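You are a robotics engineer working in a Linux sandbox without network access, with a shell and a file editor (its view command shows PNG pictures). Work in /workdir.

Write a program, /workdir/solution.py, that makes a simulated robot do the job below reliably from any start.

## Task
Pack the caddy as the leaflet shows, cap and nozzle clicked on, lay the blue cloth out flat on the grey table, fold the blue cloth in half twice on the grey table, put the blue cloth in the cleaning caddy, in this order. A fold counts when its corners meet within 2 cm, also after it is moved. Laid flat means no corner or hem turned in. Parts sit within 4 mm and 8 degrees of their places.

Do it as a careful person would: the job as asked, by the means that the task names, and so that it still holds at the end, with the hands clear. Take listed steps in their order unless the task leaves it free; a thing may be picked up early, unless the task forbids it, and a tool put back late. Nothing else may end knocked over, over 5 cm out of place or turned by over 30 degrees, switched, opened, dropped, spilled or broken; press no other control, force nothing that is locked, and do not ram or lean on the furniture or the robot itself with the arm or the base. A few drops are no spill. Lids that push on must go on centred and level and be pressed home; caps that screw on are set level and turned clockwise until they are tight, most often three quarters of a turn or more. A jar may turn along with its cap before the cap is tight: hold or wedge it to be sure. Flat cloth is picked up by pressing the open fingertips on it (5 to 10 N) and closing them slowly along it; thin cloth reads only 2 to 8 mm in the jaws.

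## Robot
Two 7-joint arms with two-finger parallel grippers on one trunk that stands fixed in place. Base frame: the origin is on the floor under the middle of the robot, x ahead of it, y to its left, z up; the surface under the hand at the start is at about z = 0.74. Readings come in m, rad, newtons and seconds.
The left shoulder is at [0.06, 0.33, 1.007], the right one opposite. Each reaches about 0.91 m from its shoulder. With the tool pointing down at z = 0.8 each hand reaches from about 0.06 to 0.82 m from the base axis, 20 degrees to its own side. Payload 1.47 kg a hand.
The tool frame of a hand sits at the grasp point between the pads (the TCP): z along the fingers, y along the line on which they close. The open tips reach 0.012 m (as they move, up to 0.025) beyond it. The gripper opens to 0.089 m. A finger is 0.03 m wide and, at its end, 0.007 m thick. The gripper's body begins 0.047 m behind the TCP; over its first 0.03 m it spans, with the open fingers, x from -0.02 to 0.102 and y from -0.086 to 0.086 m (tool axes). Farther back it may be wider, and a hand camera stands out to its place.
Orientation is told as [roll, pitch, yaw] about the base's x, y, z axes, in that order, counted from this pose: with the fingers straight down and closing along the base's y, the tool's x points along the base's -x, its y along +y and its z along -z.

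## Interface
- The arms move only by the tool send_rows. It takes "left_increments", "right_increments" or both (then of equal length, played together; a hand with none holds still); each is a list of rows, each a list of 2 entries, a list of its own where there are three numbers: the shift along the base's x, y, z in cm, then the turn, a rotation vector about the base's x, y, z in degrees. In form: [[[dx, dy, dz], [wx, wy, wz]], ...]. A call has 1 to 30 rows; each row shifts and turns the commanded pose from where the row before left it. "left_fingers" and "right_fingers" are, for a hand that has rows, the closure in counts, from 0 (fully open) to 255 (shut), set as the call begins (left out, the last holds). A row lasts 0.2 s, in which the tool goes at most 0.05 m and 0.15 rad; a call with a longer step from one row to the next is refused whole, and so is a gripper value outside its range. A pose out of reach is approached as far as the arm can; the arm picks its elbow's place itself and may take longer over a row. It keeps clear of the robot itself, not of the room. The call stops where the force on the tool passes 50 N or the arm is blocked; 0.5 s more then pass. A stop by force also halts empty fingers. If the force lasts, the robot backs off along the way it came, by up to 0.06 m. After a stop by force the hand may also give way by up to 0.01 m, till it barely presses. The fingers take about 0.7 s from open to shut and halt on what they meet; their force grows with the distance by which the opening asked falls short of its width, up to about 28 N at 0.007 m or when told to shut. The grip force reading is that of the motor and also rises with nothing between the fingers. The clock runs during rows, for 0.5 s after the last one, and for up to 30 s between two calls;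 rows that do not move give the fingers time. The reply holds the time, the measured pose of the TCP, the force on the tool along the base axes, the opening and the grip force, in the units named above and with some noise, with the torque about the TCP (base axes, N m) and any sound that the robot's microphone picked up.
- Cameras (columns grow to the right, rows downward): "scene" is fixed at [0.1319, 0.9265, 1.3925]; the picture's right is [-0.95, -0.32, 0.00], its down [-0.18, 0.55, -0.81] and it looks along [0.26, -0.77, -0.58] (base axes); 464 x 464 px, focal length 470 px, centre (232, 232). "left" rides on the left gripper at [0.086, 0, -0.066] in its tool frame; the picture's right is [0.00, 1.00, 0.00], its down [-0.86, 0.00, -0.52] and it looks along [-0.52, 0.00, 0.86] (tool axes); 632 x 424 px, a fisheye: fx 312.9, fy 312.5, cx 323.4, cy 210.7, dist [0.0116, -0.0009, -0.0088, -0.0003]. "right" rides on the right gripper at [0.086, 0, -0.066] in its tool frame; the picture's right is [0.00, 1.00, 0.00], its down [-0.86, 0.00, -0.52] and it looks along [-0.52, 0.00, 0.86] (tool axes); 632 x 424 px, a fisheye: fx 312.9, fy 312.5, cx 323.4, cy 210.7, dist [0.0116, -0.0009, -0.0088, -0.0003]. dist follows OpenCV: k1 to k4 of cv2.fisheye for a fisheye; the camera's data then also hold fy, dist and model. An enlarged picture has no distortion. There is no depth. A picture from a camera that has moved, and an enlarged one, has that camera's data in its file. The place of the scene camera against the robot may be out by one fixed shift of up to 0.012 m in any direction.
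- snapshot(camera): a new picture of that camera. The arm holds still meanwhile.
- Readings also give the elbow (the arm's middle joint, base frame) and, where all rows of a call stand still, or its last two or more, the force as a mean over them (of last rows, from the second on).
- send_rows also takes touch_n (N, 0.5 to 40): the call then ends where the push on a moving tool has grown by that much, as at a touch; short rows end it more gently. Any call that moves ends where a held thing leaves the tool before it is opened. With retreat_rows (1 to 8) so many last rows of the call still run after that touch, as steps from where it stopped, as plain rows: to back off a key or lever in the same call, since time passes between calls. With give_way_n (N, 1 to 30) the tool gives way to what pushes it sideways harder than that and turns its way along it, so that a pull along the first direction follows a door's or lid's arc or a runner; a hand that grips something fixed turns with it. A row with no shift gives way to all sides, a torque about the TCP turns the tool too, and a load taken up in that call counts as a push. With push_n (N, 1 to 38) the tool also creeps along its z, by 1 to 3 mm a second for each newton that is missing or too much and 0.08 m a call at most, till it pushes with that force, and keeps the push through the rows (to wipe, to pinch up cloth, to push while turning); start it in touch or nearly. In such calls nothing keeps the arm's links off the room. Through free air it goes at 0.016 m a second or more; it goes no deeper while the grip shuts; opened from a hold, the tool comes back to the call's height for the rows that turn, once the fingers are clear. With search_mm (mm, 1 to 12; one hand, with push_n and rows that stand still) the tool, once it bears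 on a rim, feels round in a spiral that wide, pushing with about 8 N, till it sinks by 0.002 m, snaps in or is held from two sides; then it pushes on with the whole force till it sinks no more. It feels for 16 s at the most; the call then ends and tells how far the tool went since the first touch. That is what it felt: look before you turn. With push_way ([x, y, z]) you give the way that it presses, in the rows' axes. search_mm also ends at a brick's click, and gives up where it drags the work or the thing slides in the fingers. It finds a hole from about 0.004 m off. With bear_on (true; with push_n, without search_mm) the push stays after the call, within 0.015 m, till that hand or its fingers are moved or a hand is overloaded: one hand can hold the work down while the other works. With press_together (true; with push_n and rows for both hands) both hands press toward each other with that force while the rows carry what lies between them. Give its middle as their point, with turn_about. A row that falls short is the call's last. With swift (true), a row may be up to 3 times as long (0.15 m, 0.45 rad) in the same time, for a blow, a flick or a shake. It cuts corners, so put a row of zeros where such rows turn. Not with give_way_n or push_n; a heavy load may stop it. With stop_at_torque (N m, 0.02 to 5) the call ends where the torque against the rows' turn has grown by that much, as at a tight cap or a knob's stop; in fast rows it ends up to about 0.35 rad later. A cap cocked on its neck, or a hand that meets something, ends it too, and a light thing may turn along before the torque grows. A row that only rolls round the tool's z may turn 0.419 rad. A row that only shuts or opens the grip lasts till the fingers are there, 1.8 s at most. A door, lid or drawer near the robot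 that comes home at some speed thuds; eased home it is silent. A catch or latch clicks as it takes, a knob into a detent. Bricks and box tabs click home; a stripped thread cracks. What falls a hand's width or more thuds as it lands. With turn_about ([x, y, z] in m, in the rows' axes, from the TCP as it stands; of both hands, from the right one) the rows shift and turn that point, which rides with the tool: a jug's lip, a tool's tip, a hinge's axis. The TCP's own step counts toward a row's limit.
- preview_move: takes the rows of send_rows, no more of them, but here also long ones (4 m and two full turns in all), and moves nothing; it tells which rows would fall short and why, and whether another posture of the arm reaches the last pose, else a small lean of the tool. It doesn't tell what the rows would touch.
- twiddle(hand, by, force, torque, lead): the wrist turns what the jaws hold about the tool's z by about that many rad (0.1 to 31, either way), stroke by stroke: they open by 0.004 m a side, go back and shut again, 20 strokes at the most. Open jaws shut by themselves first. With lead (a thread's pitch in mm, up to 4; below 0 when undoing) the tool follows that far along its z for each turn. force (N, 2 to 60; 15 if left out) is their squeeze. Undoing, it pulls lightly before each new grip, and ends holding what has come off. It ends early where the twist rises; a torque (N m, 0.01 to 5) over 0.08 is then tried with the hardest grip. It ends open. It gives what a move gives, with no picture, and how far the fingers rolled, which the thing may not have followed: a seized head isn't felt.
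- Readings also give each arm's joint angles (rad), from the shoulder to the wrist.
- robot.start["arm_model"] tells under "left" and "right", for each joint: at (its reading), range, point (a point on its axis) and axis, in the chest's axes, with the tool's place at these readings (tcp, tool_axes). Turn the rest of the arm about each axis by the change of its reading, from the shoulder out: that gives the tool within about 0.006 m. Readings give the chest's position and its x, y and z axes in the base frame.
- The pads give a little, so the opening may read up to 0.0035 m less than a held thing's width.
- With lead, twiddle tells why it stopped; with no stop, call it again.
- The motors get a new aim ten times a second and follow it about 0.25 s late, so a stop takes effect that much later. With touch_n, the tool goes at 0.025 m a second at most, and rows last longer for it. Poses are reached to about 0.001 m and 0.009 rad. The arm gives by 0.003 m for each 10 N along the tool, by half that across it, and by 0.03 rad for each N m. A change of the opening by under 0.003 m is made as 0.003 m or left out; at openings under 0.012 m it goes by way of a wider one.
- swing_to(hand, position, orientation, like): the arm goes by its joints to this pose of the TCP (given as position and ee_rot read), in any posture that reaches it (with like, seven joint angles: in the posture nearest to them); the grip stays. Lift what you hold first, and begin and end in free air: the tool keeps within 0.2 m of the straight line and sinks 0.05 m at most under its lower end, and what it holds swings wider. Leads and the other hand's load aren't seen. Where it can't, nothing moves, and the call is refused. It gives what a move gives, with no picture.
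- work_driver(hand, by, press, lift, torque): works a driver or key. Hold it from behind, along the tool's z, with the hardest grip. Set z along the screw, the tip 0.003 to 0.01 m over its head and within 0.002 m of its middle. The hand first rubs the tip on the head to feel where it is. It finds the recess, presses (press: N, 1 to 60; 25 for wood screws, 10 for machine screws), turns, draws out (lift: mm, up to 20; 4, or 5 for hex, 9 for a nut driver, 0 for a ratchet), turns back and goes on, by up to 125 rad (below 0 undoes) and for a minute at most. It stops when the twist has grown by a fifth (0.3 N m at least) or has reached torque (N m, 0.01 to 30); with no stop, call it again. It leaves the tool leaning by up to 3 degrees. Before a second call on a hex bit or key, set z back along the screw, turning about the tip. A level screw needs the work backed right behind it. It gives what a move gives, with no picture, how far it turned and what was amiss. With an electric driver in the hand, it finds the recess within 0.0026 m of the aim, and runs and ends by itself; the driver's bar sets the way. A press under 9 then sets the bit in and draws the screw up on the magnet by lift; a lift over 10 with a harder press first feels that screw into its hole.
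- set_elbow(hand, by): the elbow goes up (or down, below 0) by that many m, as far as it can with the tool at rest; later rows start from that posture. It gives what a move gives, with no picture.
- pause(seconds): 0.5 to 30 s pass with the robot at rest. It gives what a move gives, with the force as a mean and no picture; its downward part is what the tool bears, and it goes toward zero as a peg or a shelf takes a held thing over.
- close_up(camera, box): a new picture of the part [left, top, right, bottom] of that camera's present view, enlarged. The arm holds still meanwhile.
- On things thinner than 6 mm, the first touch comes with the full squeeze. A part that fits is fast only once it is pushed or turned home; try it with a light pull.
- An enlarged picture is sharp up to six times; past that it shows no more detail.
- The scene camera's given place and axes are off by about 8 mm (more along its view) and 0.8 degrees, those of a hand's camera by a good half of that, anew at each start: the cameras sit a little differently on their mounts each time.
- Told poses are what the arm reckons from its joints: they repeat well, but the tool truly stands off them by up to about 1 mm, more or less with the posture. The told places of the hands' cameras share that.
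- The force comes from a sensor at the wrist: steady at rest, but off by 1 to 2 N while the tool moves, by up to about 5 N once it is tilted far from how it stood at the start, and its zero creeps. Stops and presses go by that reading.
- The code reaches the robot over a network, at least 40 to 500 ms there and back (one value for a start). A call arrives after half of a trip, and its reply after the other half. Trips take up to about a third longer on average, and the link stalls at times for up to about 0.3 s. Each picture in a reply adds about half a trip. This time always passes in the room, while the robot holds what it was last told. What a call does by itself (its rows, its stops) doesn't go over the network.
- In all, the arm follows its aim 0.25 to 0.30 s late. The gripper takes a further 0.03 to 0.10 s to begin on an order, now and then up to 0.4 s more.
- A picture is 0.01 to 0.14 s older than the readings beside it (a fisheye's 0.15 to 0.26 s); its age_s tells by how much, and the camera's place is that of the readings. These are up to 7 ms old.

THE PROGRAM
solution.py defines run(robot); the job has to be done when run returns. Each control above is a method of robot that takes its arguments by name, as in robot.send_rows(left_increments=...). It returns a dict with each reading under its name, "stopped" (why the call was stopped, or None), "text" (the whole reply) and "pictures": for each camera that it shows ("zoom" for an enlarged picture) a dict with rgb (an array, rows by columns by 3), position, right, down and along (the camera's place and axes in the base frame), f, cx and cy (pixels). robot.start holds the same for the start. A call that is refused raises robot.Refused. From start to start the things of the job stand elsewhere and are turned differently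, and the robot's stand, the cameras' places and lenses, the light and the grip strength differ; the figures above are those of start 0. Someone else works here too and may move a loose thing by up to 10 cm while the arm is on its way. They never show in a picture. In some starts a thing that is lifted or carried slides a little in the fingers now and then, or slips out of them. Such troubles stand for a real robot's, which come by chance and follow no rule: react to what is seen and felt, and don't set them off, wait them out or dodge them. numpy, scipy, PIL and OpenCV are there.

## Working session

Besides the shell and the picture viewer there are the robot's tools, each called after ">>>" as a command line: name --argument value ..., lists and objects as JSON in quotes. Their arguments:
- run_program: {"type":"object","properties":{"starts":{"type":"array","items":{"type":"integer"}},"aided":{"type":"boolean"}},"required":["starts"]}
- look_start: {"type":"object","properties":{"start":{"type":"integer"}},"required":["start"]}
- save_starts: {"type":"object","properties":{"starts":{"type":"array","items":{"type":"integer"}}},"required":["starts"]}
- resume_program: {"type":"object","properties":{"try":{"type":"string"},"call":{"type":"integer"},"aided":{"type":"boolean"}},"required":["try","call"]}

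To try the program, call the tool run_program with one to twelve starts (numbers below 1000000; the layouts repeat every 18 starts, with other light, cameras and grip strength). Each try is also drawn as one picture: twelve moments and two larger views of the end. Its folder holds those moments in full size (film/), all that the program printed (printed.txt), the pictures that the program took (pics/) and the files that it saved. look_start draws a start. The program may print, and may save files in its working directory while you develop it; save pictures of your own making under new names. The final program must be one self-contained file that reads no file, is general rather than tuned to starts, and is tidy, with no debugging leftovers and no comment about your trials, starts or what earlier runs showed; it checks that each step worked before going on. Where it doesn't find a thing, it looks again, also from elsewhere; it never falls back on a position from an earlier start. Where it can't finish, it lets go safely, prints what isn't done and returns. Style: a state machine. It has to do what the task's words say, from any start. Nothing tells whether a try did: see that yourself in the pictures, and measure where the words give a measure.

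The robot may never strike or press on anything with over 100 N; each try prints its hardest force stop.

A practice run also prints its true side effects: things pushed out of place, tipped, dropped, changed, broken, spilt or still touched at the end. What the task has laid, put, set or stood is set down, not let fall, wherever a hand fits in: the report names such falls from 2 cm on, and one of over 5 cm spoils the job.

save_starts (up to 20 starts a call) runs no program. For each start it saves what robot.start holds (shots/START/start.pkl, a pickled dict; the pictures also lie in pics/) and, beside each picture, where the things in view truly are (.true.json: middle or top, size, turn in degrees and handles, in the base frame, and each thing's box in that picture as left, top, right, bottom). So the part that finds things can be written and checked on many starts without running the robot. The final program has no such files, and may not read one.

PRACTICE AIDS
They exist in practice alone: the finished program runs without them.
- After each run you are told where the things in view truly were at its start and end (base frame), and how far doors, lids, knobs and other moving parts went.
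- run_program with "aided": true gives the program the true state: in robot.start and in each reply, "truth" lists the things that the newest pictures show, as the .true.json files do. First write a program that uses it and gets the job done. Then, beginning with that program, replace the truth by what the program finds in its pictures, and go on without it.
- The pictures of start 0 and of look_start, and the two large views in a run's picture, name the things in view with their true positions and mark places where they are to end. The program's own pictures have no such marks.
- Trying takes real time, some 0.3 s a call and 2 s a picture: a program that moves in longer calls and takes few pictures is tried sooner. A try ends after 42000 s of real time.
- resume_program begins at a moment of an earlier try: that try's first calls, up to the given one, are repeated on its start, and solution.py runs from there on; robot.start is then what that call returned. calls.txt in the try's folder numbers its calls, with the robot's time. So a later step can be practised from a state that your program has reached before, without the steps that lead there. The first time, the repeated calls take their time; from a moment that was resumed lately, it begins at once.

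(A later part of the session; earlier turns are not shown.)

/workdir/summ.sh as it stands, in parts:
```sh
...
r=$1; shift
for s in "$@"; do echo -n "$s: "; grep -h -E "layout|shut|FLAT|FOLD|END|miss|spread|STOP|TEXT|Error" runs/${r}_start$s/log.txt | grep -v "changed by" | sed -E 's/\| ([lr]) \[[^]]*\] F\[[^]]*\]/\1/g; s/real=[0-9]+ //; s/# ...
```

>>> run_program --starts '[7,25,43,9,27,45,16,34,52,15,12,30]' --aided true

```text
start 7: the program ran to its end; ended at 122 s after 45 calls; force stops 0; side effects: none; picture: runs/012_start7/film.png
truly, at the start (base frame, m): cleaning caddy middle [0.426, -0.499, 0.755], turned 35.0 degrees; screen spray middle [0.435, 0.359, 0.811], turned 170.0 degrees; keyboard brush middle [0.53, 0.314, 0.802], turned -101.0 degrees; air blower middle [0.678, 0.253, 0.805], turned 65.0 degrees; spray cap middle [0.376, 0.33, 0.773], turned -13.0 degrees; blower nozzle middle [0.601, 0.265, 0.764], turned 72.0 degrees; blue cloth middle [0.484, -0.026, 0.759], its own corners [[0.514, 0.082, 0.741], [0.456, -0.024, 0.741], [0.409, -0.156, 0.741], [0.592, 0.017, 0.744]], 27% lying open; grey table top [0.595, -0.085, 0.74], turned 90.0 degrees; cleaning caddy top [0.447, -0.529, 0.745], turned 35.0 degrees; parts board middle [0.53, 0.314, 0.753], turned -101.0 degrees; teal t-shirt middle [0.813, -0.485, 0.776], its own corners (two of the hem, then the upper outer ends) [[0.734, -0.49, 0.745], [0.806, -0.482, 0.745], [0.863, -0.584, 0.745], [0.758, -0.409, 0.745]], the middle of its top edge [0.897, -0.508, 0.749], 20% lying open; returns basket middle [0.81, -0.495, 0.76], turned -90.0 degrees
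truly, at the end (base frame, m): cleaning caddy middle [0.426, -0.499, 0.755], turned 35.0 degrees; screen spray middle [0.435, 0.359, 0.811], turned 170.0 degrees; keyboard brush middle [0.53, 0.314, 0.802], turned -101.0 degrees; air blower middle [0.678, 0.253, 0.805], turned 65.0 degrees; spray cap middle [0.376, 0.33, 0.773], turned -13.0 degrees; blower nozzle middle [0.601, 0.265, 0.764], turned 72.0 degrees; blue cloth middle [0.431, -0.543, 0.763], its own corners [[0.403, -0.475, 0.765], [0.44, -0.472, 0.746], [0.559, -0.589, 0.746], [0.544, -0.569, 0.762]], 23% lying open; grey table top [0.595, -0.085, 0.74], turned 90.0 degrees; cleaning caddy top [0.447, -0.529, 0.745], turned 35.0 degrees; parts board middle [0.53, 0.314, 0.753], turned -101.0 degrees; blue plug middle [0.482, -0.879, 0.746], turned 0.0 degrees; teal t-shirt middle [0.813, -0.485, 0.776], its own corners (two of the hem, then the upper outer ends) [[0.734, -0.49, 0.745], [0.806, -0.482, 0.745], [0.863, -0.584, 0.745], [0.758, -0.409, 0.745]], the middle of its top edge [0.897, -0.508, 0.749], 20% lying open; returns basket middle [0.81, -0.495, 0.76], turned -90.0 degrees; blue plug middle [0.534, -0.887, 0.746], turned 0.0 degrees; green plug middle [0.58, -0.877, 0.746], turned 0.0 degrees

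start 25: the program ran to its end; ended at 101 s after 45 calls; force stops 0; side effects: none; picture: runs/012_start25/film.png
truly, at the start (base frame, m): cleaning caddy middle [0.426, -0.499, 0.755], turned 35.0 degrees; screen spray middle [0.435, 0.359, 0.811], turned 170.0 degrees; keyboard brush middle [0.53, 0.314, 0.802], turned -101.0 degrees; air blower middle [0.678, 0.253, 0.805], turned 65.0 degrees; spray cap middle [0.376, 0.33, 0.773], turned -13.0 degrees; blower nozzle middle [0.601, 0.265, 0.764], turned 72.0 degrees; blue cloth middle [0.484, -0.026, 0.759], its own corners [[0.514, 0.082, 0.741], [0.456, -0.024, 0.741], [0.409, -0.156, 0.741], [0.592, 0.017, 0.744]], 27% lying open; grey table top [0.595, -0.085, 0.74], turned 90.0 degrees; cleaning caddy top [0.447, -0.529, 0.745], turned 35.0 degrees; parts board middle [0.53, 0.314, 0.753], turned -101.0 degrees
truly, at the end (base frame, m): cleaning caddy middle [0.426, -0.499, 0.755], turned 35.0 degrees; screen spray middle [0.435, 0.359, 0.811], turned 170.0 degrees; keyboard brush middle [0.53, 0.314, 0.802], turned -101.0 degrees; air blower middle [0.678, 0.253, 0.805], turned 65.0 degrees; spray cap middle [0.376, 0.33, 0.773], turned -13.0 degrees; blower nozzle middle [0.601, 0.265, 0.764], turned 72.0 degrees; blue cloth middle [0.459, -0.515, 0.762], its own corners [[0.417, -0.435, 0.746], [0.461, -0.412, 0.746], [0.41, -0.531, 0.785], [0.45, -0.52, 0.762]], 23% lying open; grey table top [0.595, -0.085, 0.74], turned 90.0 degrees; cleaning caddy top [0.447, -0.529, 0.745], turned 35.0 degrees; parts board middle [0.53, 0.314, 0.753], turned -101.0 degrees; blue plug middle [0.482, -0.879, 0.746], turned 0.0 degrees; teal t-shirt middle [0.813, -0.485, 0.776],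 its own corners (two of the hem, then the upper outer ends) [[0.734, -0.49, 0.745], [0.806, -0.482, 0.745], [0.863, -0.584, 0.745], [0.758, -0.409, 0.745]], the middle of its top edge [0.897, -0.508, 0.749], 20% lying open; returns basket middle [0.81, -0.495, 0.76], turned -90.0 degrees; blue plug middle [0.534, -0.887, 0.746], turned 0.0 degrees; green plug middle [0.58, -0.877, 0.746], turned 0.0 degrees

start 43: the program ran to its end; ended at 115 s after 51 calls; force stops 0; side effects: none; picture: runs/012_start43/film.png
truly, at the start (base frame, m): cleaning caddy middle [0.426, -0.499, 0.755], turned 35.0 degrees; screen spray middle [0.435, 0.359, 0.811], turned 170.0 degrees; keyboard brush middle [0.53, 0.314, 0.802], turned -101.0 degrees; air blower middle [0.678, 0.253, 0.805], turned 65.0 degrees; spray cap middle [0.376, 0.33, 0.773], turned -13.0 degrees; blower nozzle middle [0.601, 0.265, 0.764], turned 72.0 degrees; blue cloth middle [0.484, -0.026, 0.759], its own corners [[0.514, 0.082, 0.741], [0.456, -0.024, 0.741], [0.409, -0.156, 0.741], [0.592, 0.017, 0.744]], 27% lying open; grey table top [0.595, -0.085, 0.74], turned 90.0 degrees; cleaning caddy top [0.447, -0.529, 0.745], turned 35.0 degrees; parts board middle [0.53, 0.314, 0.753], turned -101.0 degrees
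truly, at the end (base frame, m): cleaning caddy middle [0.426, -0.499, 0.755], turned 35.0 degrees; screen spray middle [0.435, 0.359, 0.811], turned 170.0 degrees; keyboard brush middle [0.53, 0.314, 0.802], turned -101.0 degrees; air blower middle [0.678, 0.253, 0.805], turned 65.0 degrees; spray cap middle [0.376, 0.33, 0.773], turned -13.0 degrees; blower nozzle middle [0.601, 0.265, 0.764], turned 72.0 degrees; blue cloth middle [0.398, -0.479, 0.765], its own corners [[0.408, -0.337, 0.771], [0.52, -0.511, 0.768], [0.572, -0.544, 0.746], [0.396, -0.36, 0.773]], 32% lying open; grey table top [0.595, -0.085, 0.74], turned 90.0 degrees; cleaning caddy top [0.447, -0.529, 0.745], turned 35.0 degrees; parts board middle [0.53, 0.314, 0.753], turned -101.0 degrees; teal t-shirt middle [0.813, -0.485, 0.776], its own corners (two of the hem, then the upper outer ends) [[0.734, -0.49, 0.745], [0.806, -0.482, 0.745], [0.863, -0.584, 0.745], [0.758, -0.409, 0.745]], the middle of its top edge [0.897, -0.508, 0.749], 20% lying open; returns basket middle [0.81, -0.495, 0.76], turned -90.0 degrees; blue plug middle [0.534, -0.887, 0.746], turned 0.0 degrees; green plug middle [0.58, -0.877, 0.746], turned 0.0 degrees

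start 9: the program ran to its end; ended at 113 s after 48 calls; force stops 0; side effects: none; picture: runs/012_start9/film.png
truly, at the start (base frame, m): cleaning caddy middle [0.485, -0.422, 0.755], turned 75.0 degrees; screen spray middle [0.331, 0.294, 0.811], turned 116.0 degrees; keyboard brush middle [0.457, 0.334, 0.802], turned -73.0 degrees; air blower middle [0.541, 0.243, 0.766], turned 60.0 degrees; spray cap middle [0.413, 0.25, 0.754], turned -163.0 degrees; blower nozzle middle [0.553, 0.427, 0.754], turned 178.0 degrees; blue cloth middle [0.418, 0.067, 0.762], its own corners [[0.452, 0.169, 0.741], [0.358, 0.083, 0.741], [0.358, -0.044, 0.741], [0.514, 0.126, 0.742]], 25% lying open; grey table top [0.595, -0.035, 0.74], turned 90.0 degrees; cleaning caddy top [0.52, -0.432, 0.745], turned 75.0 degrees; parts board middle [0.457, 0.334, 0.753], turned -73.0 degrees
truly, at the end (base frame, m): cleaning caddy middle [0.485, -0.422, 0.755], turned 75.0 degrees; screen spray middle [0.331, 0.294, 0.811], turned 116.0 degrees; keyboard brush middle [0.457, 0.334, 0.802], turned -73.0 degrees; air blower middle [0.541, 0.243, 0.766], turned 60.0 degrees; spray cap middle [0.413, 0.25, 0.754], turned -163.0 degrees; blower nozzle middle [0.553, 0.427, 0.754], turned 178.0 degrees; blue cloth middle [0.443, -0.422, 0.764], its own corners [[0.361, -0.436, 0.774], [0.581, -0.345, 0.749], [0.303, -0.465, 0.764], [0.488, -0.302, 0.75]], 36% lying open; grey table top [0.595, -0.035, 0.74], turned 90.0 degrees; cleaning caddy top [0.52, -0.432, 0.745], turned 75.0 degrees; parts board middle [0.457, 0.334, 0.753], turned -73.0 degrees; teal t-shirt middle [0.813, -0.435, 0.776], its own corners (two of the hem, then the upper outer ends)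 [[0.734, -0.44, 0.745], [0.806, -0.432, 0.745], [0.863, -0.534, 0.745], [0.758, -0.359, 0.745]], the middle of its top edge [0.897, -0.458, 0.749], 20% lying open; returns basket middle [0.81, -0.445, 0.76], turned -90.0 degrees
truly, parts that move: cardboard file first side turns from 90 (shut) to 0 (open) degrees: -0 at the start, -0 to -0 on the way, -0 at the end; cardboard file second side turns from 90 (shut) to 0 (open) degrees: -0 at the start, -0 to -0 on the way, -0 at the end

start 27: the program ran to its end; ended at 118 s after 48 calls; force stops 0; side effects: none; picture: runs/012_start27/film.png
truly, at the start (base frame, m): cleaning caddy middle [0.485, -0.422, 0.755], turned 75.0 degrees; screen spray middle [0.331, 0.294, 0.811], turned 116.0 degrees; keyboard brush middle [0.457, 0.334, 0.802], turned -73.0 degrees; air blower middle [0.541, 0.243, 0.766], turned 60.0 degrees; spray cap middle [0.413, 0.25, 0.754], turned -163.0 degrees; blower nozzle middle [0.553, 0.427, 0.754], turned 178.0 degrees; blue cloth middle [0.418, 0.067, 0.762], its own corners [[0.452, 0.169, 0.741], [0.358, 0.083, 0.741], [0.358, -0.044, 0.741], [0.514, 0.126, 0.742]], 25% lying open; grey table top [0.595, -0.035, 0.74], turned 90.0 degrees; cleaning caddy top [0.52, -0.432, 0.745], turned 75.0 degrees; parts board middle [0.457, 0.334, 0.753], turned -73.0 degrees
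truly, at the end (base frame, m): cleaning caddy middle [0.485, -0.422, 0.755], turned 75.0 degrees; screen spray middle [0.331, 0.294, 0.811], turned 116.0 degrees; keyboard brush middle [0.457, 0.334, 0.802], turned -73.0 degrees; air blower middle [0.541, 0.243, 0.766], turned 60.0 degrees; spray cap middle [0.413, 0.25, 0.754], turned -163.0 degrees; blower nozzle middle [0.553, 0.427, 0.754], turned 178.0 degrees; blue cloth middle [0.551, -0.437, 0.763], its own corners [[0.641, -0.379, 0.746], [0.598, -0.403, 0.746], [0.62, -0.498, 0.746], [0.654, -0.366, 0.755]], 26% lying open; grey table top [0.595, -0.035, 0.74], turned 90.0 degrees; cleaning caddy top [0.52, -0.432, 0.745], turned 75.0 degrees; parts board middle [0.457, 0.334, 0.753], turned -73.0 degrees; teal t-shirt middle [0.813, -0.435, 0.776], its own corners (two of the hem, then the upper outer ends) [[0.734, -0.44, 0.745], [0.806, -0.432, 0.745], [0.863, -0.534, 0.745], [0.758, -0.359, 0.745]], the middle of its top edge [0.897, -0.458, 0.749], 20% lying open; returns basket middle [0.81, -0.445, 0.76], turned -90.0 degrees

start 45: the program ran to its end; ended at 118 s after 45 calls; force stops 0; side effects: none; picture: runs/012_start45/film.png
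truly, at the start (base frame, m): cleaning caddy middle [0.485, -0.422, 0.755], turned 75.0 degrees; screen spray middle [0.331, 0.294, 0.811], turned 116.0 degrees; keyboard brush middle [0.457, 0.334, 0.802], turned -73.0 degrees; air blower middle [0.541, 0.243, 0.766], turned 60.0 degrees; spray cap middle [0.413, 0.25, 0.754], turned -163.0 degrees; blower nozzle middle [0.553, 0.427, 0.754], turned 178.0 degrees; blue cloth middle [0.418, 0.067, 0.762], its own corners [[0.452, 0.169, 0.741], [0.358, 0.083, 0.741], [0.358, -0.044, 0.741], [0.514, 0.126, 0.742]], 25% lying open; grey table top [0.595, -0.035, 0.74], turned 90.0 degrees; cleaning caddy top [0.52, -0.432, 0.745], turned 75.0 degrees; parts board middle [0.457, 0.334, 0.753], turned -73.0 degrees
truly, at the end (base frame, m): cleaning caddy middle [0.485, -0.422, 0.755], turned 75.0 degrees; screen spray middle [0.331, 0.294, 0.811], turned 116.0 degrees; keyboard brush middle [0.457, 0.334, 0.802], turned -73.0 degrees; air blower middle [0.541, 0.243, 0.766], turned 60.0 degrees; spray cap middle [0.413, 0.25, 0.754], turned -163.0 degrees; blower nozzle middle [0.553, 0.427, 0.754], turned 178.0 degrees; blue cloth middle [0.572, -0.409, 0.77], its own corners [[0.583, -0.414, 0.796], [0.562, -0.35, 0.746], [0.641, -0.358, 0.746], [0.542, -0.473, 0.746]], 17% lying open; grey table top [0.595, -0.035, 0.74], turned 90.0 degrees; cleaning caddy top [0.52, -0.432, 0.745], turned 75.0 degrees; parts board middle [0.457, 0.334, 0.753], turned -73.0 degrees; teal t-shirt middle [0.813, -0.435, 0.776], its own corners (two of the hem, then the upper outer ends) [[0.734, -0.44, 0.745], [0.806, -0.432, 0.745], [0.863, -0.534, 0.745], [0.758, -0.359, 0.745]], the middle of its top edge [0.897, -0.458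, 0.749], 20% lying open; returns basket middle [0.81, -0.445, 0.76], turned -90.0 degrees

start 16: the program ran to its end; ended at 108 s after 48 calls; force stops 0; side effects: none; picture: runs/012_start16/film.png
truly, at the start (base frame, m): cleaning caddy middle [0.446, -0.447, 0.755], turned 39.0 degrees; screen spray middle [0.449, 0.298, 0.811], turned -95.0 degrees; keyboard brush middle [0.387, 0.304, 0.802], turned -95.0 degrees; air blower middle [0.244, 0.428, 0.766], turned -8.0 degrees; spray cap middle [0.255, 0.278, 0.773], turned 152.0 degrees; blower nozzle middle [0.344, 0.345, 0.764], turned 89.0 degrees; blue cloth middle [0.454, -0.088, 0.761], its own corners [[0.472, 0.016, 0.741], [0.422, -0.083, 0.741], [0.406, -0.22, 0.741], [0.557, -0.029, 0.742]], 27% lying open; grey table top [0.595, -0.085, 0.74], turned 90.0 degrees; cleaning caddy top [0.469, -0.476, 0.745], turned 39.0 degrees; parts board middle [0.387, 0.304, 0.753], turned -95.0 degrees; teal t-shirt middle [0.813, -0.486, 0.776], its own corners (two of the hem, then the upper outer ends) [[0.734, -0.49, 0.745], [0.806, -0.482, 0.745], [0.862, -0.584, 0.745], [0.758, -0.409, 0.745]], the middle of its top edge [0.897, -0.509, 0.749], 20% lying open
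truly, at the end (base frame, m): cleaning caddy middle [0.446, -0.447, 0.755], turned 39.0 degrees; screen spray middle [0.449, 0.298, 0.811], turned -95.0 degrees; keyboard brush middle [0.387, 0.304, 0.802], turned -95.0 degrees; air blower middle [0.244, 0.428, 0.766], turned -8.0 degrees; spray cap middle [0.255, 0.278, 0.773], turned 152.0 degrees; blower nozzle middle [0.344, 0.345, 0.764], turned 89.0 degrees; blue cloth middle [0.429, -0.435, 0.771], its own corners [[0.414, -0.398, 0.746], [0.573, -0.445, 0.746], [0.573, -0.51, 0.746], [0.419, -0.309, 0.771]], 27% lying open; grey table top [0.595, -0.085, 0.74], turned 90.0 degrees; cleaning caddy top [0.469, -0.476, 0.745], turned 39.0 degrees; parts board middle [0.387, 0.304, 0.753], turned -95.0 degrees; teal t-shirt middle [0.813, -0.486, 0.776], its own corners (two of the hem, then the upper outer ends) [[0.734, -0.49, 0.745], [0.806, -0.482, 0.745], [0.862, -0.584, 0.745], [0.758, -0.409, 0.745]], the middle of its top edge [0.897, -0.509, 0.749], 20% lying open; returns basket middle [0.81, -0.495, 0.76], turned -90.0 degrees
truly, parts that move: cardboard file low outer wall turns from 90 (shut) to 0 (open) degrees: 0 at the start, 0 to 0 on the way, 0 at the end

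start 34: the program ran to its end; ended at 116 s after 48 calls; force stops 0; side effects: none; picture: runs/012_start34/film.png
truly, at the start (base frame, m): cleaning caddy middle [0.447, -0.447, 0.755], turned 39.0 degrees; screen spray middle [0.449, 0.298, 0.811], turned -95.0 degrees; keyboard brush middle [0.387, 0.304, 0.802], turned -95.0 degrees; air blower middle [0.243, 0.428, 0.766], turned -8.0 degrees; spray cap middle [0.255, 0.278, 0.773], turned 152.0 degrees; blower nozzle middle [0.344, 0.345, 0.764], turned 89.0 degrees; blue cloth middle [0.454, -0.088, 0.761], its own corners [[0.472, 0.016, 0.741], [0.422, -0.083, 0.741], [0.406, -0.22, 0.741], [0.557, -0.029, 0.742]], 27% lying open; grey table top [0.595, -0.085, 0.74], turned 90.0 degrees; cleaning caddy top [0.469, -0.475, 0.745], turned 39.0 degrees; parts board middle [0.387, 0.304, 0.753], turned -95.0 degrees
truly, at the end (base frame, m): cleaning caddy middle [0.447, -0.447, 0.755], turned 39.0 degrees; screen spray middle [0.449, 0.298, 0.811], turned -95.0 degrees; keyboard brush middle [0.387, 0.304, 0.802], turned -95.0 degrees; air blower middle [0.243, 0.428, 0.766], turned -8.0 degrees; spray cap middle [0.255, 0.278, 0.773], turned 152.0 degrees; blower nozzle middle [0.344, 0.345, 0.764], turned 89.0 degrees; blue cloth middle [0.419, -0.426, 0.773], its own corners [[0.343, -0.391, 0.799], [0.601, -0.506, 0.762], [0.406, -0.329, 0.784], [0.284, -0.322, 0.741]], 28% lying open; grey table top [0.595, -0.085, 0.74], turned 90.0 degrees; cleaning caddy top [0.469, -0.475, 0.745], turned 39.0 degrees; parts board middle [0.387, 0.304, 0.753], turned -95.0 degrees; teal t-shirt middle [0.813, -0.485, 0.776], its own corners (two of the hem, then the upper outer ends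) [[0.734, -0.49, 0.745], [0.806, -0.482, 0.745], [0.863, -0.584, 0.745], [0.758, -0.409, 0.745]], the middle of its top edge [0.897, -0.508, 0.749], 20% lying open; returns basket middle [0.81, -0.495, 0.76], turned -90.0 degrees

start 52: the program ran to its end; ended at 113 s after 47 calls; force stops 0; side effects: none; picture: runs/012_start52/film.png
truly, at the start (base frame, m): cleaning caddy middle [0.447, -0.447, 0.755], turned 39.0 degrees; screen spray middle [0.449, 0.298, 0.811], turned -95.0 degrees; keyboard brush middle [0.387, 0.304, 0.802], turned -95.0 degrees; air blower middle [0.243, 0.428, 0.766], turned -8.0 degrees; spray cap middle [0.255, 0.278, 0.773], turned 152.0 degrees; blower nozzle middle [0.344, 0.345, 0.764], turned 89.0 degrees; blue cloth middle [0.454, -0.088, 0.761], its own corners [[0.472, 0.016, 0.741], [0.422, -0.083, 0.741], [0.406, -0.22, 0.741], [0.557, -0.029, 0.742]], 27% lying open; grey table top [0.595, -0.085, 0.74], turned 90.0 degrees; cleaning caddy top [0.469, -0.475, 0.745], turned 39.0 degrees; parts board middle [0.387, 0.304, 0.753], turned -95.0 degrees
truly, at the end (base frame, m): cleaning caddy middle [0.447, -0.447, 0.755], turned 39.0 degrees; screen spray middle [0.449, 0.298, 0.811], turned -95.0 degrees; keyboard brush middle [0.387, 0.304, 0.802], turned -95.0 degrees; air blower middle [0.243, 0.428, 0.766], turned -8.0 degrees; spray cap middle [0.255, 0.278, 0.773], turned 152.0 degrees; blower nozzle middle [0.344, 0.345, 0.764], turned 89.0 degrees; blue cloth middle [0.467, -0.457, 0.76], its own corners [[0.576, -0.486, 0.753], [0.574, -0.466, 0.746], [0.575, -0.493, 0.755], [0.573, -0.498, 0.75]], 21% lying open; grey table top [0.595, -0.085, 0.74], turned 90.0 degrees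; cleaning caddy top [0.469, -0.475, 0.745], turned 39.0 degrees; parts board middle [0.387, 0.304, 0.753], turned -95.0 degrees; teal t-shirt middle [0.813, -0.485, 0.776], its own corners (two of the hem, then the upper outer ends) [[0.734, -0.49, 0.745], [0.806, -0.482, 0.745], [0.863, -0.584, 0.745], [0.758, -0.409, 0.745]], the middle of its top edge [0.897, -0.508, 0.749], 20% lying open; returns basket middle [0.81, -0.495, 0.76], turned -90.0 degrees
truly, parts that move: cardboard file first side low ear turns from 90 (shut) to 0 (open) degrees: 0 at the start, 0 to 0 on the way, 0 at the end; cardboard file low outer wall turns from 90 (shut) to 0 (open) degrees: 0 at the start, 0 to 0 on the way, 0 at the end

start 15: the program ran to its end; ended at 115 s after 46 calls; force stops 0; side effects: none; picture: runs/012_start15/film.png
truly, at the start (base frame, m): cleaning caddy middle [0.44, -0.427, 0.755], turned -82.0 degrees; screen spray middle [0.369, 0.281, 0.811], turned -76.0 degrees; keyboard brush middle [0.488, 0.251, 0.802], turned -96.0 degrees; air blower middle [0.643, 0.229, 0.805], turned 50.0 degrees; spray cap middle [0.438, 0.325, 0.754], turned 174.0 degrees; blower nozzle middle [0.42, 0.223, 0.764], turned -133.0 degrees; blue cloth middle [0.462, 0.008, 0.76], its own corners [[0.506, 0.095, 0.741], [0.416, 0.042, 0.741], [0.382, -0.106, 0.741], [0.585, 0.013, 0.744]], 27% lying open; grey table top [0.595, -0.085, 0.74], turned 90.0 degrees; cleaning caddy top [0.404, -0.432, 0.745], turned -82.0 degrees; parts board middle [0.488, 0.251, 0.753], turned -96.0 degrees
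truly, at the end (base frame, m): cleaning caddy middle [0.487, -0.446, 0.755], turned -82.0 degrees; screen spray middle [0.369, 0.281, 0.811], turned -76.0 degrees; keyboard brush middle [0.488, 0.251, 0.802], turned -96.0 degrees; air blower middle [0.643, 0.229, 0.805], turned 50.0 degrees; spray cap middle [0.438, 0.325, 0.754], turned 174.0 degrees; blower nozzle middle [0.42, 0.223, 0.764], turned -133.0 degrees; blue cloth middle [0.356, -0.047, 0.747], its own corners [[0.338, 0.029, 0.754], [0.275, -0.001, 0.741], [0.304, 0.049, 0.745], [0.333, 0.032, 0.746]], 26% lying open; grey table top [0.595, -0.085, 0.74], turned 90.0 degrees; cleaning caddy top [0.451, -0.452, 0.745], turned -82.0 degrees; parts board middle [0.488, 0.251, 0.753], turned -96.0 degrees
truly, parts that move: cardboard file first side turns from 90 (shut) to 0 (open) degrees: -0 at the start, -0 to -0 on the way, -0 at the end; cardboard file second side turns from 90 (shut) to 0 (open) degrees: -0 at the start, -0 to -0 on the way, -0 at the end; cardboard file first side low ear turns from 90 (shut) to 0 (open) degrees: 0 at the start, 0 to 0 on the way, 0 at the end

start 12: the program ran to its end; ended at 102 s after 45 calls; force stops 0; side effects: none; picture: runs/012_start12/film.png
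truly, at the start (base frame, m): cleaning caddy middle [0.446, -0.427, 0.755], turned 46.0 degrees; screen spray middle [0.567, 0.428, 0.759], turned 169.0 degrees; keyboard brush middle [0.512, 0.303, 0.802], turned -100.0 degrees; air blower middle [0.731, 0.195, 0.766], turned 20.0 degrees; spray cap middle [0.648, 0.318, 0.773], turned -69.0 degrees; blower nozzle middle [0.424, 0.266, 0.746], turned -140.0 degrees; blue cloth middle [0.493, -0.031, 0.763], its own corners [[0.51, 0.071, 0.741], [0.452, -0.034, 0.741], [0.469, -0.177, 0.741], [0.566, 0.043, 0.747]], 26% lying open; grey table top [0.595, -0.085, 0.74], turned 90.0 degrees; cleaning caddy top [0.472, -0.452, 0.745], turned 46.0 degrees; parts board middle [0.512, 0.303, 0.753], turned -100.0 degrees
truly, at the end (base frame, m): cleaning caddy middle [0.446, -0.427, 0.755], turned 46.0 degrees; screen spray middle [0.567, 0.428, 0.759], turned 169.0 degrees; keyboard brush middle [0.512, 0.303, 0.802], turned -100.0 degrees; air blower middle [0.731, 0.195, 0.766], turned 20.0 degrees; spray cap middle [0.648, 0.318, 0.773], turned -69.0 degrees; blower nozzle middle [0.424, 0.266, 0.746], turned -140.0 degrees; blue cloth middle [0.457, -0.384, 0.765], its own corners [[0.516, -0.301, 0.785], [0.477, -0.611, 0.767], [0.544, -0.297, 0.781], [0.456, -0.293, 0.775]], 36% lying open; grey table top [0.595, -0.085, 0.74], turned 90.0 degrees; cleaning caddy top [0.472, -0.452, 0.745], turned 46.0 degrees; parts board middle [0.512, 0.303, 0.753], turned -100.0 degrees; teal t-shirt middle [0.813, -0.485, 0.776], its own corners (two of the hem, then the upper outer ends) [[0.734, -0.49, 0.745], [0.806, -0.482, 0.745], [0.863, -0.584, 0.745], [0.758, -0.409, 0.745]], the middle of its top edge [0.897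, -0.508, 0.749], 20% lying open; returns basket middle [0.81, -0.495, 0.76], turned -90.0 degrees
truly, parts that move: cardboard file low outer wall turns from 90 (shut) to 0 (open) degrees: 0 at the start, 0 to 0 on the way, 0 at the end; cardboard file low wall top turns from 90 (shut) to 0 (open) degrees: -0 at the start, -0 to -0 on the way, -0 at the end

start 30: the program ran to its end; ended at 122 s after 48 calls; force stops 0; side effects: none; picture: runs/012_start30/film.png
truly, at the start (base frame, m): cleaning caddy middle [0.446, -0.427, 0.755], turned 46.0 degrees; screen spray middle [0.567, 0.428, 0.759], turned 169.0 degrees; keyboard brush middle [0.512, 0.303, 0.802], turned -100.0 degrees; air blower middle [0.731, 0.195, 0.766], turned 20.0 degrees; spray cap middle [0.648, 0.318, 0.773], turned -69.0 degrees; blower nozzle middle [0.424, 0.266, 0.746], turned -140.0 degrees; blue cloth middle [0.493, -0.031, 0.763], its own corners [[0.51, 0.071, 0.741], [0.452, -0.034, 0.741], [0.469, -0.177, 0.741], [0.566, 0.043, 0.747]], 26% lying open; grey table top [0.595, -0.085, 0.74], turned 90.0 degrees; cleaning caddy top [0.472, -0.452, 0.745], turned 46.0 degrees; teal t-shirt middle [0.813, -0.485, 0.776], its own corners (two of the hem, then the upper outer ends) [[0.734, -0.49, 0.745], [0.806, -0.482, 0.745], [0.863, -0.584, 0.745], [0.758, -0.409, 0.745]], the middle of its top edge [0.897, -0.508, 0.749], 20% lying open; caddy leaflet middle [0.843, -0.08, 0.873], turned -97.0 degrees; returns basket middle [0.81, -0.495, 0.76], turned -90.0 degrees; parts board middle [0.512, 0.303, 0.753], turned -100.0 degrees
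truly, at the end (base frame, m): cleaning caddy middle [0.446, -0.427, 0.755], turned 46.0 degrees; screen spray middle [0.567, 0.428, 0.759], turned 169.0 degrees; keyboard brush middle [0.512, 0.303, 0.802], turned -100.0 degrees; air blower middle [0.731, 0.195, 0.766], turned 20.0 degrees; spray cap middle [0.648, 0.318, 0.773], turned -69.0 degrees; blower nozzle middle [0.424, 0.266, 0.746], turned -140.0 degrees; blue cloth middle [0.485, -0.455, 0.766], its own corners [[0.523, -0.489, 0.768], [0.407, -0.47, 0.761], [0.605, -0.427, 0.746], [0.616, -0.43, 0.764]], 19% lying open; grey table top [0.595, -0.085, 0.74], turned 90.0 degrees; cleaning caddy top [0.472, -0.452, 0.745], turned 46.0 degrees; parts board middle [0.512, 0.303, 0.753], turned -100.0 degrees; teal t-shirt middle [0.813, -0.485, 0.776], its own corners (two of the hem, then the upper outer ends) [[0.734, -0.49, 0.745], [0.806, -0.482, 0.745], [0.863, -0.584, 0.745], [0.758, -0.409, 0.745]], the middle of its top edge [0.897, -0.508, 0.749], 20% lying open; returns basket middle [0.81, -0.495, 0.76], turned -90.0 degrees
```

```bash
cd /workdir && for s in 7 25 43 9 27 45 16 34 52 15 12 30; do echo "== $s"; grep -h -E "layout|miss1|spread|TEXT|Error|STOP" runs/012_start$s/log.txt | grep -v "changed by" | cut -c1-170; sed -n '/miss1/,$p' runs/012_start$s/log.txt | grep -E "shut|^    (hang|over|held|FOLD2) " | sed -E 's/\| ([lr]) \[[^]]*\] F\[[^]]*\]/\1/g; s/real=[0-9]+ //; s/0\././g' | uniq | cut -c1-150; done
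```

```text
== 7
layout 7 (1, 0.05, 0, 1, 'K3', 0.08, 0, 1)
miss1 [ 8. -8.] [ 14. -16.]
   #25 send_rows TEXT right hand out of reach, approached as far as the arm can: row 10 (row 10: joint 2, 7 at its end (1 is at the shoulder); short by 0.004 m and 0.0 ra
   #28 send_rows TEXT right hand out of reach, approached as far as the arm can: row 7 (row 7: joint 2, 7 at its end (1 is at the shoulder); short by 0.01 m and 0.0 rad)
spread2 185 top-bottom [66. -9.] centre [ 0.064  -0.063   0.0098]
spread3 193 centre [-0.016 -0.014  0.018]
#22 t=63.3 shut l gap .0123 gf 25 r gap .0137 gf 23
    hang [[.345, -.029, 1.008], [.317, -.177, .754], [.367, .022, .772], [.357, .013, 1.101]] open .1 top 1.121
    over [[.391, -.027, .88], [.198, -.146, .741], [.282, .022, .741], [.408, .013, .97]] open .25 top .993
    held [[.304, -.131, .767], [.201, -.144, .741], [.288, .022, .741], [.341, -.037, .871]] open .27 top .902
    FOLD2 [[.297, -.108, .745], [.2, -.142, .741], [.288, .021, .741], [.323, -.031, .742]] open .29 top .789
#37 t=101.7 shut r gap .0044 gf 4
== 25
layout 7 (0, 0.05, 5, 1, 'K3', 0.06, 0, 1)
miss1 [  3. -10.] [ 12. -18.]
   #19 send_rows STOP stopped in row 3 (left hand): the arm was blocked (arm near the other arm); the commanded pose is now the meas
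   #19 send_rows TEXT left hand out of reach, approached as far as the arm can: row 3 (row 3: the arm would meet the other arm; short by 0.021 m and 0.0 rad) | right hand
   #25 send_rows TEXT right hand out of reach, approached as far as the arm can: row 10 (row 10: joint 7 at its end (1 is at the shoulder); short by 0.007 m and 0.0 rad)
   #28 send_rows TEXT right hand out of reach, approached as far as the arm can: row 1 (row 1: joint 2, 7 at its end (1 is at the shoulder); short by 0.017 m and 0.0 rad)
spread2 362 top-bottom [ 45.5 346. ] centre [-0.0797  0.0085  0.    ]
spread3 129 centre [0.012 0.014 0.017]
#22 t=56.8 shut l gap .0000 gf 22 r gap .0000 gf 22
    hang [[.465, .099, .741], [.415, -.244, .743], [.427, -.261, .741], [.468, .088, .743]] open .51 top .757
    over [[.465, .099, .741], [.415, -.244, .743], [.427, -.261, .741], [.468, .088, .743]] open .51 top .757
    held [[.465, .099, .741], [.415, -.244, .743], [.427, -.261, .741], [.468, .088, .743]] open .51 top .757
    FOLD2 [[.465, .099, .741], [.415, -.244, .743], [.427, -.261, .741], [.468, .088, .743]] open .51 top .757
#37 t=84.8 shut r gap .0024 gf 28
== 43
layout 7 (1, 0.05, 5, 4, 'K5', 0.06, 8, 4)
miss1 [ 3. -8.] [  8. -16.]
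   #19 send_rows STOP stopped in row 4 (left hand): the arm was blocked (arm near the other arm); the commanded pose is now the meas
   #28 send_rows TEXT right hand out of reach, approached as far as the arm can: row 10 (row 10: joint 2, 7 at its end (1 is at the shoulder); short by 0.005 m and 0.0 ra
   #31 send_rows TEXT right hand out of reach, approached as far as the arm can: row 4 (row 4: joint 2, 7 at its end (1 is at the shoulder); short by 0.01 m and 0.0 rad)
spread2 129 top-bottom [103.    3.5] centre [ 0.0625 -0.0398  0.0212]
spread3 264 centre [-0.049  0.05   0.02 ]
#25 t=66.8 shut l gap .0000 gf 23 r gap .0047 gf 6
    hang [[.32, -.113, .952], [.335, -.161, .755], [.342, -.117, .753], [.323, -.104, .977]] open .1 top 1.109
    over [[.359, -.094, .83], [.214, -.162, .741], [.253, -.091, .741], [.363, -.118, .852]] open .16 top .985
    held [[.344, -.14, .78], [.216, -.164, .741], [.252, -.089, .741], [.342, -.164, .805]] open .17 top .939
    FOLD2 [[.34, -.127, .748], [.217, -.166, .741], [.251, -.09, .741], [.334, -.122, .753]] open .19 top .823
#43 t=97.6 shut r gap .0031 gf 5
== 9
layout 9 (1, 0.05, 0, 4, 'K5', 0.06, 8, 1)
miss1 [ 4. -4.] [ 43. -13.]
   #19 send_rows STOP stopped in row 4 (left hand): the arm was blocked (arm near the other arm); the commanded pose is now the meas
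   #28 send_rows TEXT right hand out of reach, approached as far as the arm can: row 11 (row 11: joint 7 at its end (1 is at the shoulder); short by 0.033 m and 0.017 rad
   #31 send_rows TEXT right hand out of reach, approached as far as the arm can: row 6 (row 6: joint 2, 7 at its end (1 is at the shoulder); short by 0.01 m and 0.0 rad)
spread2 111 top-bottom [ 77.  -43.5] centre [ 0.0545 -0.0343  0.0085]
spread3 303 centre [-0.077  0.01   0.019]
#25 t=68.8 shut l gap .0000 gf 0 r gap .0061 gf 10
    hang [[.32, -.084, .978], [.339, -.077, .763], [.396, -.065, .759], [.312, -.084, .995]] open .1 top 1.113
    over [[.368, -.066, .842], [.229, -.083, .751], [.274, -.051, .751], [.364, -.08, .86]] open .17 top .98
    held [[.344, -.124, .768], [.23, -.084, .743], [.273, -.048, .741], [.317, -.129, .785]] open .19 top .905
    FOLD2 [[.339, -.105, .775], [.23, -.084, .745], [.272, -.048, .741], [.317, -.114, .769]] open .19 top .813
#40 t=97.5 shut r gap .0032 gf 18
== 27
layout 9 (0, 0.06, 0, 1, 'K1', 0.06, 8, 4)
miss1 [ 6. -7.] [  8. -19.]
   #25 send_rows TEXT right hand out of reach, approached as far as the arm can: row 11 (row 11: joint 7 at its end (1 is at the shoulder); short by 0.033 m and 0.0 rad)
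spread2 66 top-bottom [-13.   30.5] centre [ 0.069  -0.0768  0.0078]
spread3 136 centre [ 0.031 -0.005  0.018]
#22 t=61.5 shut l gap .0043 gf 28 r gap .0000 gf 21
    hang [[.353, .058, 1.136], [.317, .069, .787], [.352, .103, .785], [.358, .087, 1.134]] open .08 top 1.136
    over [[.43, .058, .984], [.288, .102, .743], [.318, .127, .746], [.436, .086, .983]] open .21 top .984
    held [[.332, .115, .816], [.289, .103, .743], [.318, .128, .744], [.337, .146, .813]] open .24 top .819
    FOLD2 [[.281, .124, .741], [.289, .103, .741], [.318, .128, .741], [.3, .168, .742]] open .27 top .781
#40 t=99.8 shut r gap .0056 gf 19
== 45
layout 9 (1, 0.06, 5, 1, 'K3', 0.088, 0, 1)
miss1 [10. -6.] [ 12. -17.]
   #19 send_rows STOP stopped in row 4 (left hand): the arm was blocked (arm near the other arm); the commanded pose is now the meas
   #25 send_rows TEXT right hand out of reach, approached as far as the arm can: row 11 (row 11: joint 7 at its end (1 is at the shoulder); short by 0.034 m and 0.0 rad)
   #28 send_rows TEXT right hand out of reach, approached as far as the arm can: row 4 (row 4: joint 2, 7 at its end (1 is at the shoulder); short by 0.01 m and 0.0 rad)
spread2 177 top-bottom [109. -10.] centre [ 0.0425 -0.0155  0.003 ]
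spread3 152 centre [0.052 0.023 0.025]
#22 t=68.9 shut l gap .0000 gf 22 r gap .0053 gf 4
    hang [[.355, -.152, .931], [.379, -.151, .747], [.371, -.049, .761], [.336, -.054, .988]] open .12 top 1.107
    over [[.367, -.133, .805], [.246, -.176, .744], [.293, -.041, .741], [.381, -.039, .866]] open .19 top .981
    held [[.375, -.149, .768], [.246, -.175, .744], [.3, -.038, .741], [.378, -.064, .823]] open .18 top .937
    FOLD2 [[.37, -.147, .752], [.247, -.177, .745], [.305, -.038, .741], [.4, -.088, .774]] open .24 top .79
#37 t=10.7 shut r gap .0080 gf 21
== 16
layout 16 (1, 0.05, 10, 1, 'K5', 0.07, 4, 4)
miss1 [ 6. -8.] [ 11. -14.]
   #19 send_rows TEXT left hand out of reach, approached as far as the arm can: row 3 (row 3: the arm would meet the other arm; short by 0.018 m and 0.0 rad) | right hand
   #25 send_rows TEXT right hand out of reach, approached as far as the arm can: row 11 (row 11: joint 7 at its end (1 is at the shoulder); short by 0.034 m and 0.0 rad)
   #28 send_rows TEXT right hand out of reach, approached as far as the arm can: row 8 (row 8: joint 2, 7 at its end (1 is at the shoulder); short by 0.01 m and 0.0 rad)
spread2 91 top-bottom [ 65.5 -15. ] centre [ 0.0758 -0.0385  0.0085]
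spread3 253 centre [-0.04   0.041  0.026]
#22 t=57.6 shut l gap .0000 gf 23 r gap .0040 gf 28
    hang [[.314, -.083, .967], [.34, -.125, .745], [.342, -.064, .746], [.304, -.06, 1.001]] open .11 top 1.115
    over [[.361, -.077, .836], [.215, -.128, .741], [.232, -.053, .751], [.359, -.078, .87]] open .19 top .985
    held [[.308, -.127, .773], [.218, -.132, .741], [.234, -.049, .741], [.29, -.123, .771]] open .21 top .888
    FOLD2 [[.298, -.112, .759], [.218, -.133, .741], [.233, -.049, .741], [.284, -.1, .753]] open .24 top .795
#40 t=91.2 shut r gap .0029 gf 28
== 34
layout 16 (0, 0.06, 5, 4, 'K1', 0.06, 4, 1)
miss1 [13. -5.] [ 13. -15.]
   #19 send_rows STOP stopped in row 4 (left hand): the arm was blocked (arm near the other arm); the commanded pose is now the meas
   #28 send_rows TEXT right hand out of reach, approached as far as the arm can: row 10 (row 10: joint 7 at its end (1 is at the shoulder); short by 0.003 m and 0.0 rad)
   #31 send_rows TEXT right hand out of reach, approached as far as the arm can: row 5 (row 5: joint 2, 7 at its end (1 is at the shoulder); short by 0.019 m and 0.0 rad)
spread2 99 top-bottom [57.  27.5] centre [ 0.08   -0.0493  0.0122]
spread3 367 centre [-0.05   0.049  0.028]
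#25 t=67.2 shut l gap .0065 gf 11 r gap .0047 gf 28
    hang [[.332, .005, 1.041], [.352, -.098, .76], [.346, -.056, .78], [.36, .055, 1.102]] open .08 top 1.116
    over [[.385, .009, .917], [.259, -.117, .747], [.281, -.057, .741], [.41, .054, .969]] open .15 top .989
    held [[.339, -.069, .836], [.26, -.118, .749], [.287, -.054, .741], [.375, .002, .898]] open .17 top .933
    FOLD2 [[.347, -.074, .747], [.261, -.118, .75], [.296, -.053, .741], [.324, -.042, .741]] open .23 top .798
#40 t=99.1 shut r gap .0032 gf 8
== 52
layout 16 (1, 0.045, 3, 3, 'K3', 0.07, 0, 1)
miss1 [  5. -11.] [  8. -14.]
   #27 send_rows TEXT right hand out of reach, approached as far as the arm can: row 11 (row 11: joint 7 at its end (1 is at the shoulder); short by 0.033 m and 0.0 rad)
spread2 37 top-bottom [ 6.5 10.5] centre [ 0.0573 -0.0957  0.0042]
spread3 32 centre [-0.002  0.018  0.015]
#24 t=62.9 shut l gap .0052 gf 5 r gap .0064 gf 9
    hang [[.358, .047, 1.097], [.328, .066, .784], [.369, .092, .782], [.36, .054, 1.128]] open .06 top 1.128
    over [[.435, .046, .946], [.292, .081, .741], [.313, .109, .754], [.437, .052, .977]] open .25 top .978
    held [[.344, .093, .781], [.291, .081, .741], [.311, .109, .753], [.346, .098, .813]] open .27 top .813
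    FOLD2 [[.305, .102, .742], [.291, .081, .741], [.312, .112, .747], [.311, .112, .749]] open .27 top .797
#39 t=94.8 shut r gap .0060 gf 17
== 15
layout 15 (1, 0.06, 3, 1, 'K5', 0.06, 12, 1)
miss1 [  9. -13.] [  9. -11.]
   #25 send_rows TEXT right hand out of reach, approached as far as the arm can: row 10 (row 10: joint 7 at its end (1 is at the shoulder); short by 0.006 m and 0.0 rad)
   #28 send_rows TEXT right hand out of reach, approached as far as the arm can: row 9 (row 9: joint 2, 7 at its end (1 is at the shoulder); short by 0.01 m and 0.017 rad
spread2 84 top-bottom [62.5 -2.5] centre [ 0.0413 -0.0738 -0.0017]
   #38 send_rows STOP stopped in row 4 (right hand): the held thing left the tool; the commanded pose is now the measured one
spread3 70 centre [-0.048  0.385  0.002]
#22 t=58.9 shut l gap .0125 gf 28 r gap .0131 gf 28
    hang [[.357, .035, 1.089], [.366, .021, .772], [.378, .061, .78], [.358, .033, 1.101]] open .06 top 1.12
    over [[.407, .035, .957], [.272, -.001, .741], [.299, .052, .747], [.408, .033, .97]] open .21 top .993
    held [[.345, .021, .806], [.275, -.001, .741], [.3, .052, .747], [.346, .019, .819]] open .25 top .849
    FOLD2 [[.355, .023, .759], [.275, -.001, .741], [.3, .053, .747], [.345, .024, .752]] open .25 top .777
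#37 t=94.7 shut r gap .0070 gf 6
== 12
layout 12 (1, 0.05, 3, 1, 'K1', 0.07, 8, 1)
miss1 [  6. -10.] [  8. -10.]
   #19 send_rows STOP stopped in row 4 (left hand): the arm was blocked (arm near the other arm); the commanded pose is now the meas
   #25 send_rows TEXT right hand out of reach, approached as far as the arm can: row 11 (row 11: joint 1, 2, 7 at its end (1 is at the shoulder); short by 0.035 m and 0.0
   #28 send_rows TEXT right hand out of reach, approached as far as the arm can: row 6 (row 6: joint 2, 7 at its end (1 is at the shoulder); short by 0.01 m and 0.0 rad)
spread2 125 top-bottom [ 94. -29.] centre [ 0.069  -0.0135  0.005 ]
spread3 321 centre [-0.015  0.068  0.02 ]
#22 t=57.2 shut l gap .0000 gf 22 r gap .0029 gf 13
    hang [[.31, -.086, .961], [.334, -.128, .755], [.324, -.098, .766], [.296, -.075, .996]] open .12 top 1.112
    over [[.343, -.068, .834], [.24, -.161, .741], [.241, -.091, .747], [.342, -.08, .867]] open .15 top .981
    held [[.341, -.15, .761], [.24, -.15, .741], [.248, -.079, .756], [.322, -.144, .797]] open .15 top .921
    FOLD2 [[.349, -.153, .749], [.239, -.15, .741], [.249, -.078, .756], [.327, -.133, .762]] open .2 top .794
#37 t=84.7 shut r gap .0019 gf 28
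== 30
layout 12 (0, 0.05, 8, 4, 'K3', 0.08, 0, 1)
miss1 [ 38. -15.] [ 44. -41.]
   #28 send_rows TEXT right hand out of reach, approached as far as the arm can: row 11 (row 11: joint 7 at its end (1 is at the shoulder); short by 0.034 m and 0.0 rad)
   #31 send_rows TEXT right hand out of reach, approached as far as the arm can: row 8 (row 8: joint 2, 7 at its end (1 is at the shoulder); short by 0.01 m and 0.0 rad)
spread2 202 top-bottom [ 37.5 -23. ] centre [ 0.0563 -0.06    0.0087]
spread3 213 centre [ 0.013 -0.003  0.021]
#25 t=69.8 shut l gap .0020 gf 28 r gap .0023 gf 5
    hang [[.359, .045, .989], [.352, -.127, .741], [.367, .09, .757], [.338, .092, 1.11]] open .13 top 1.113
    over [[.414, .026, .839], [.254, -.121, .741], [.268, .095, .742], [.437, .097, .957]] open .31 top .979
    held [[.351, -.055, .744], [.253, -.116, .741], [.275, .096, .741], [.33, .028, .847]] open .35 top .867
    FOLD2 [[.351, -.052, .742], [.252, -.104, .742], [.276, .097, .741], [.252, -.001, .744]] open .35 top .794
#40 t=103.9 shut r gap .0036 gf 28
```

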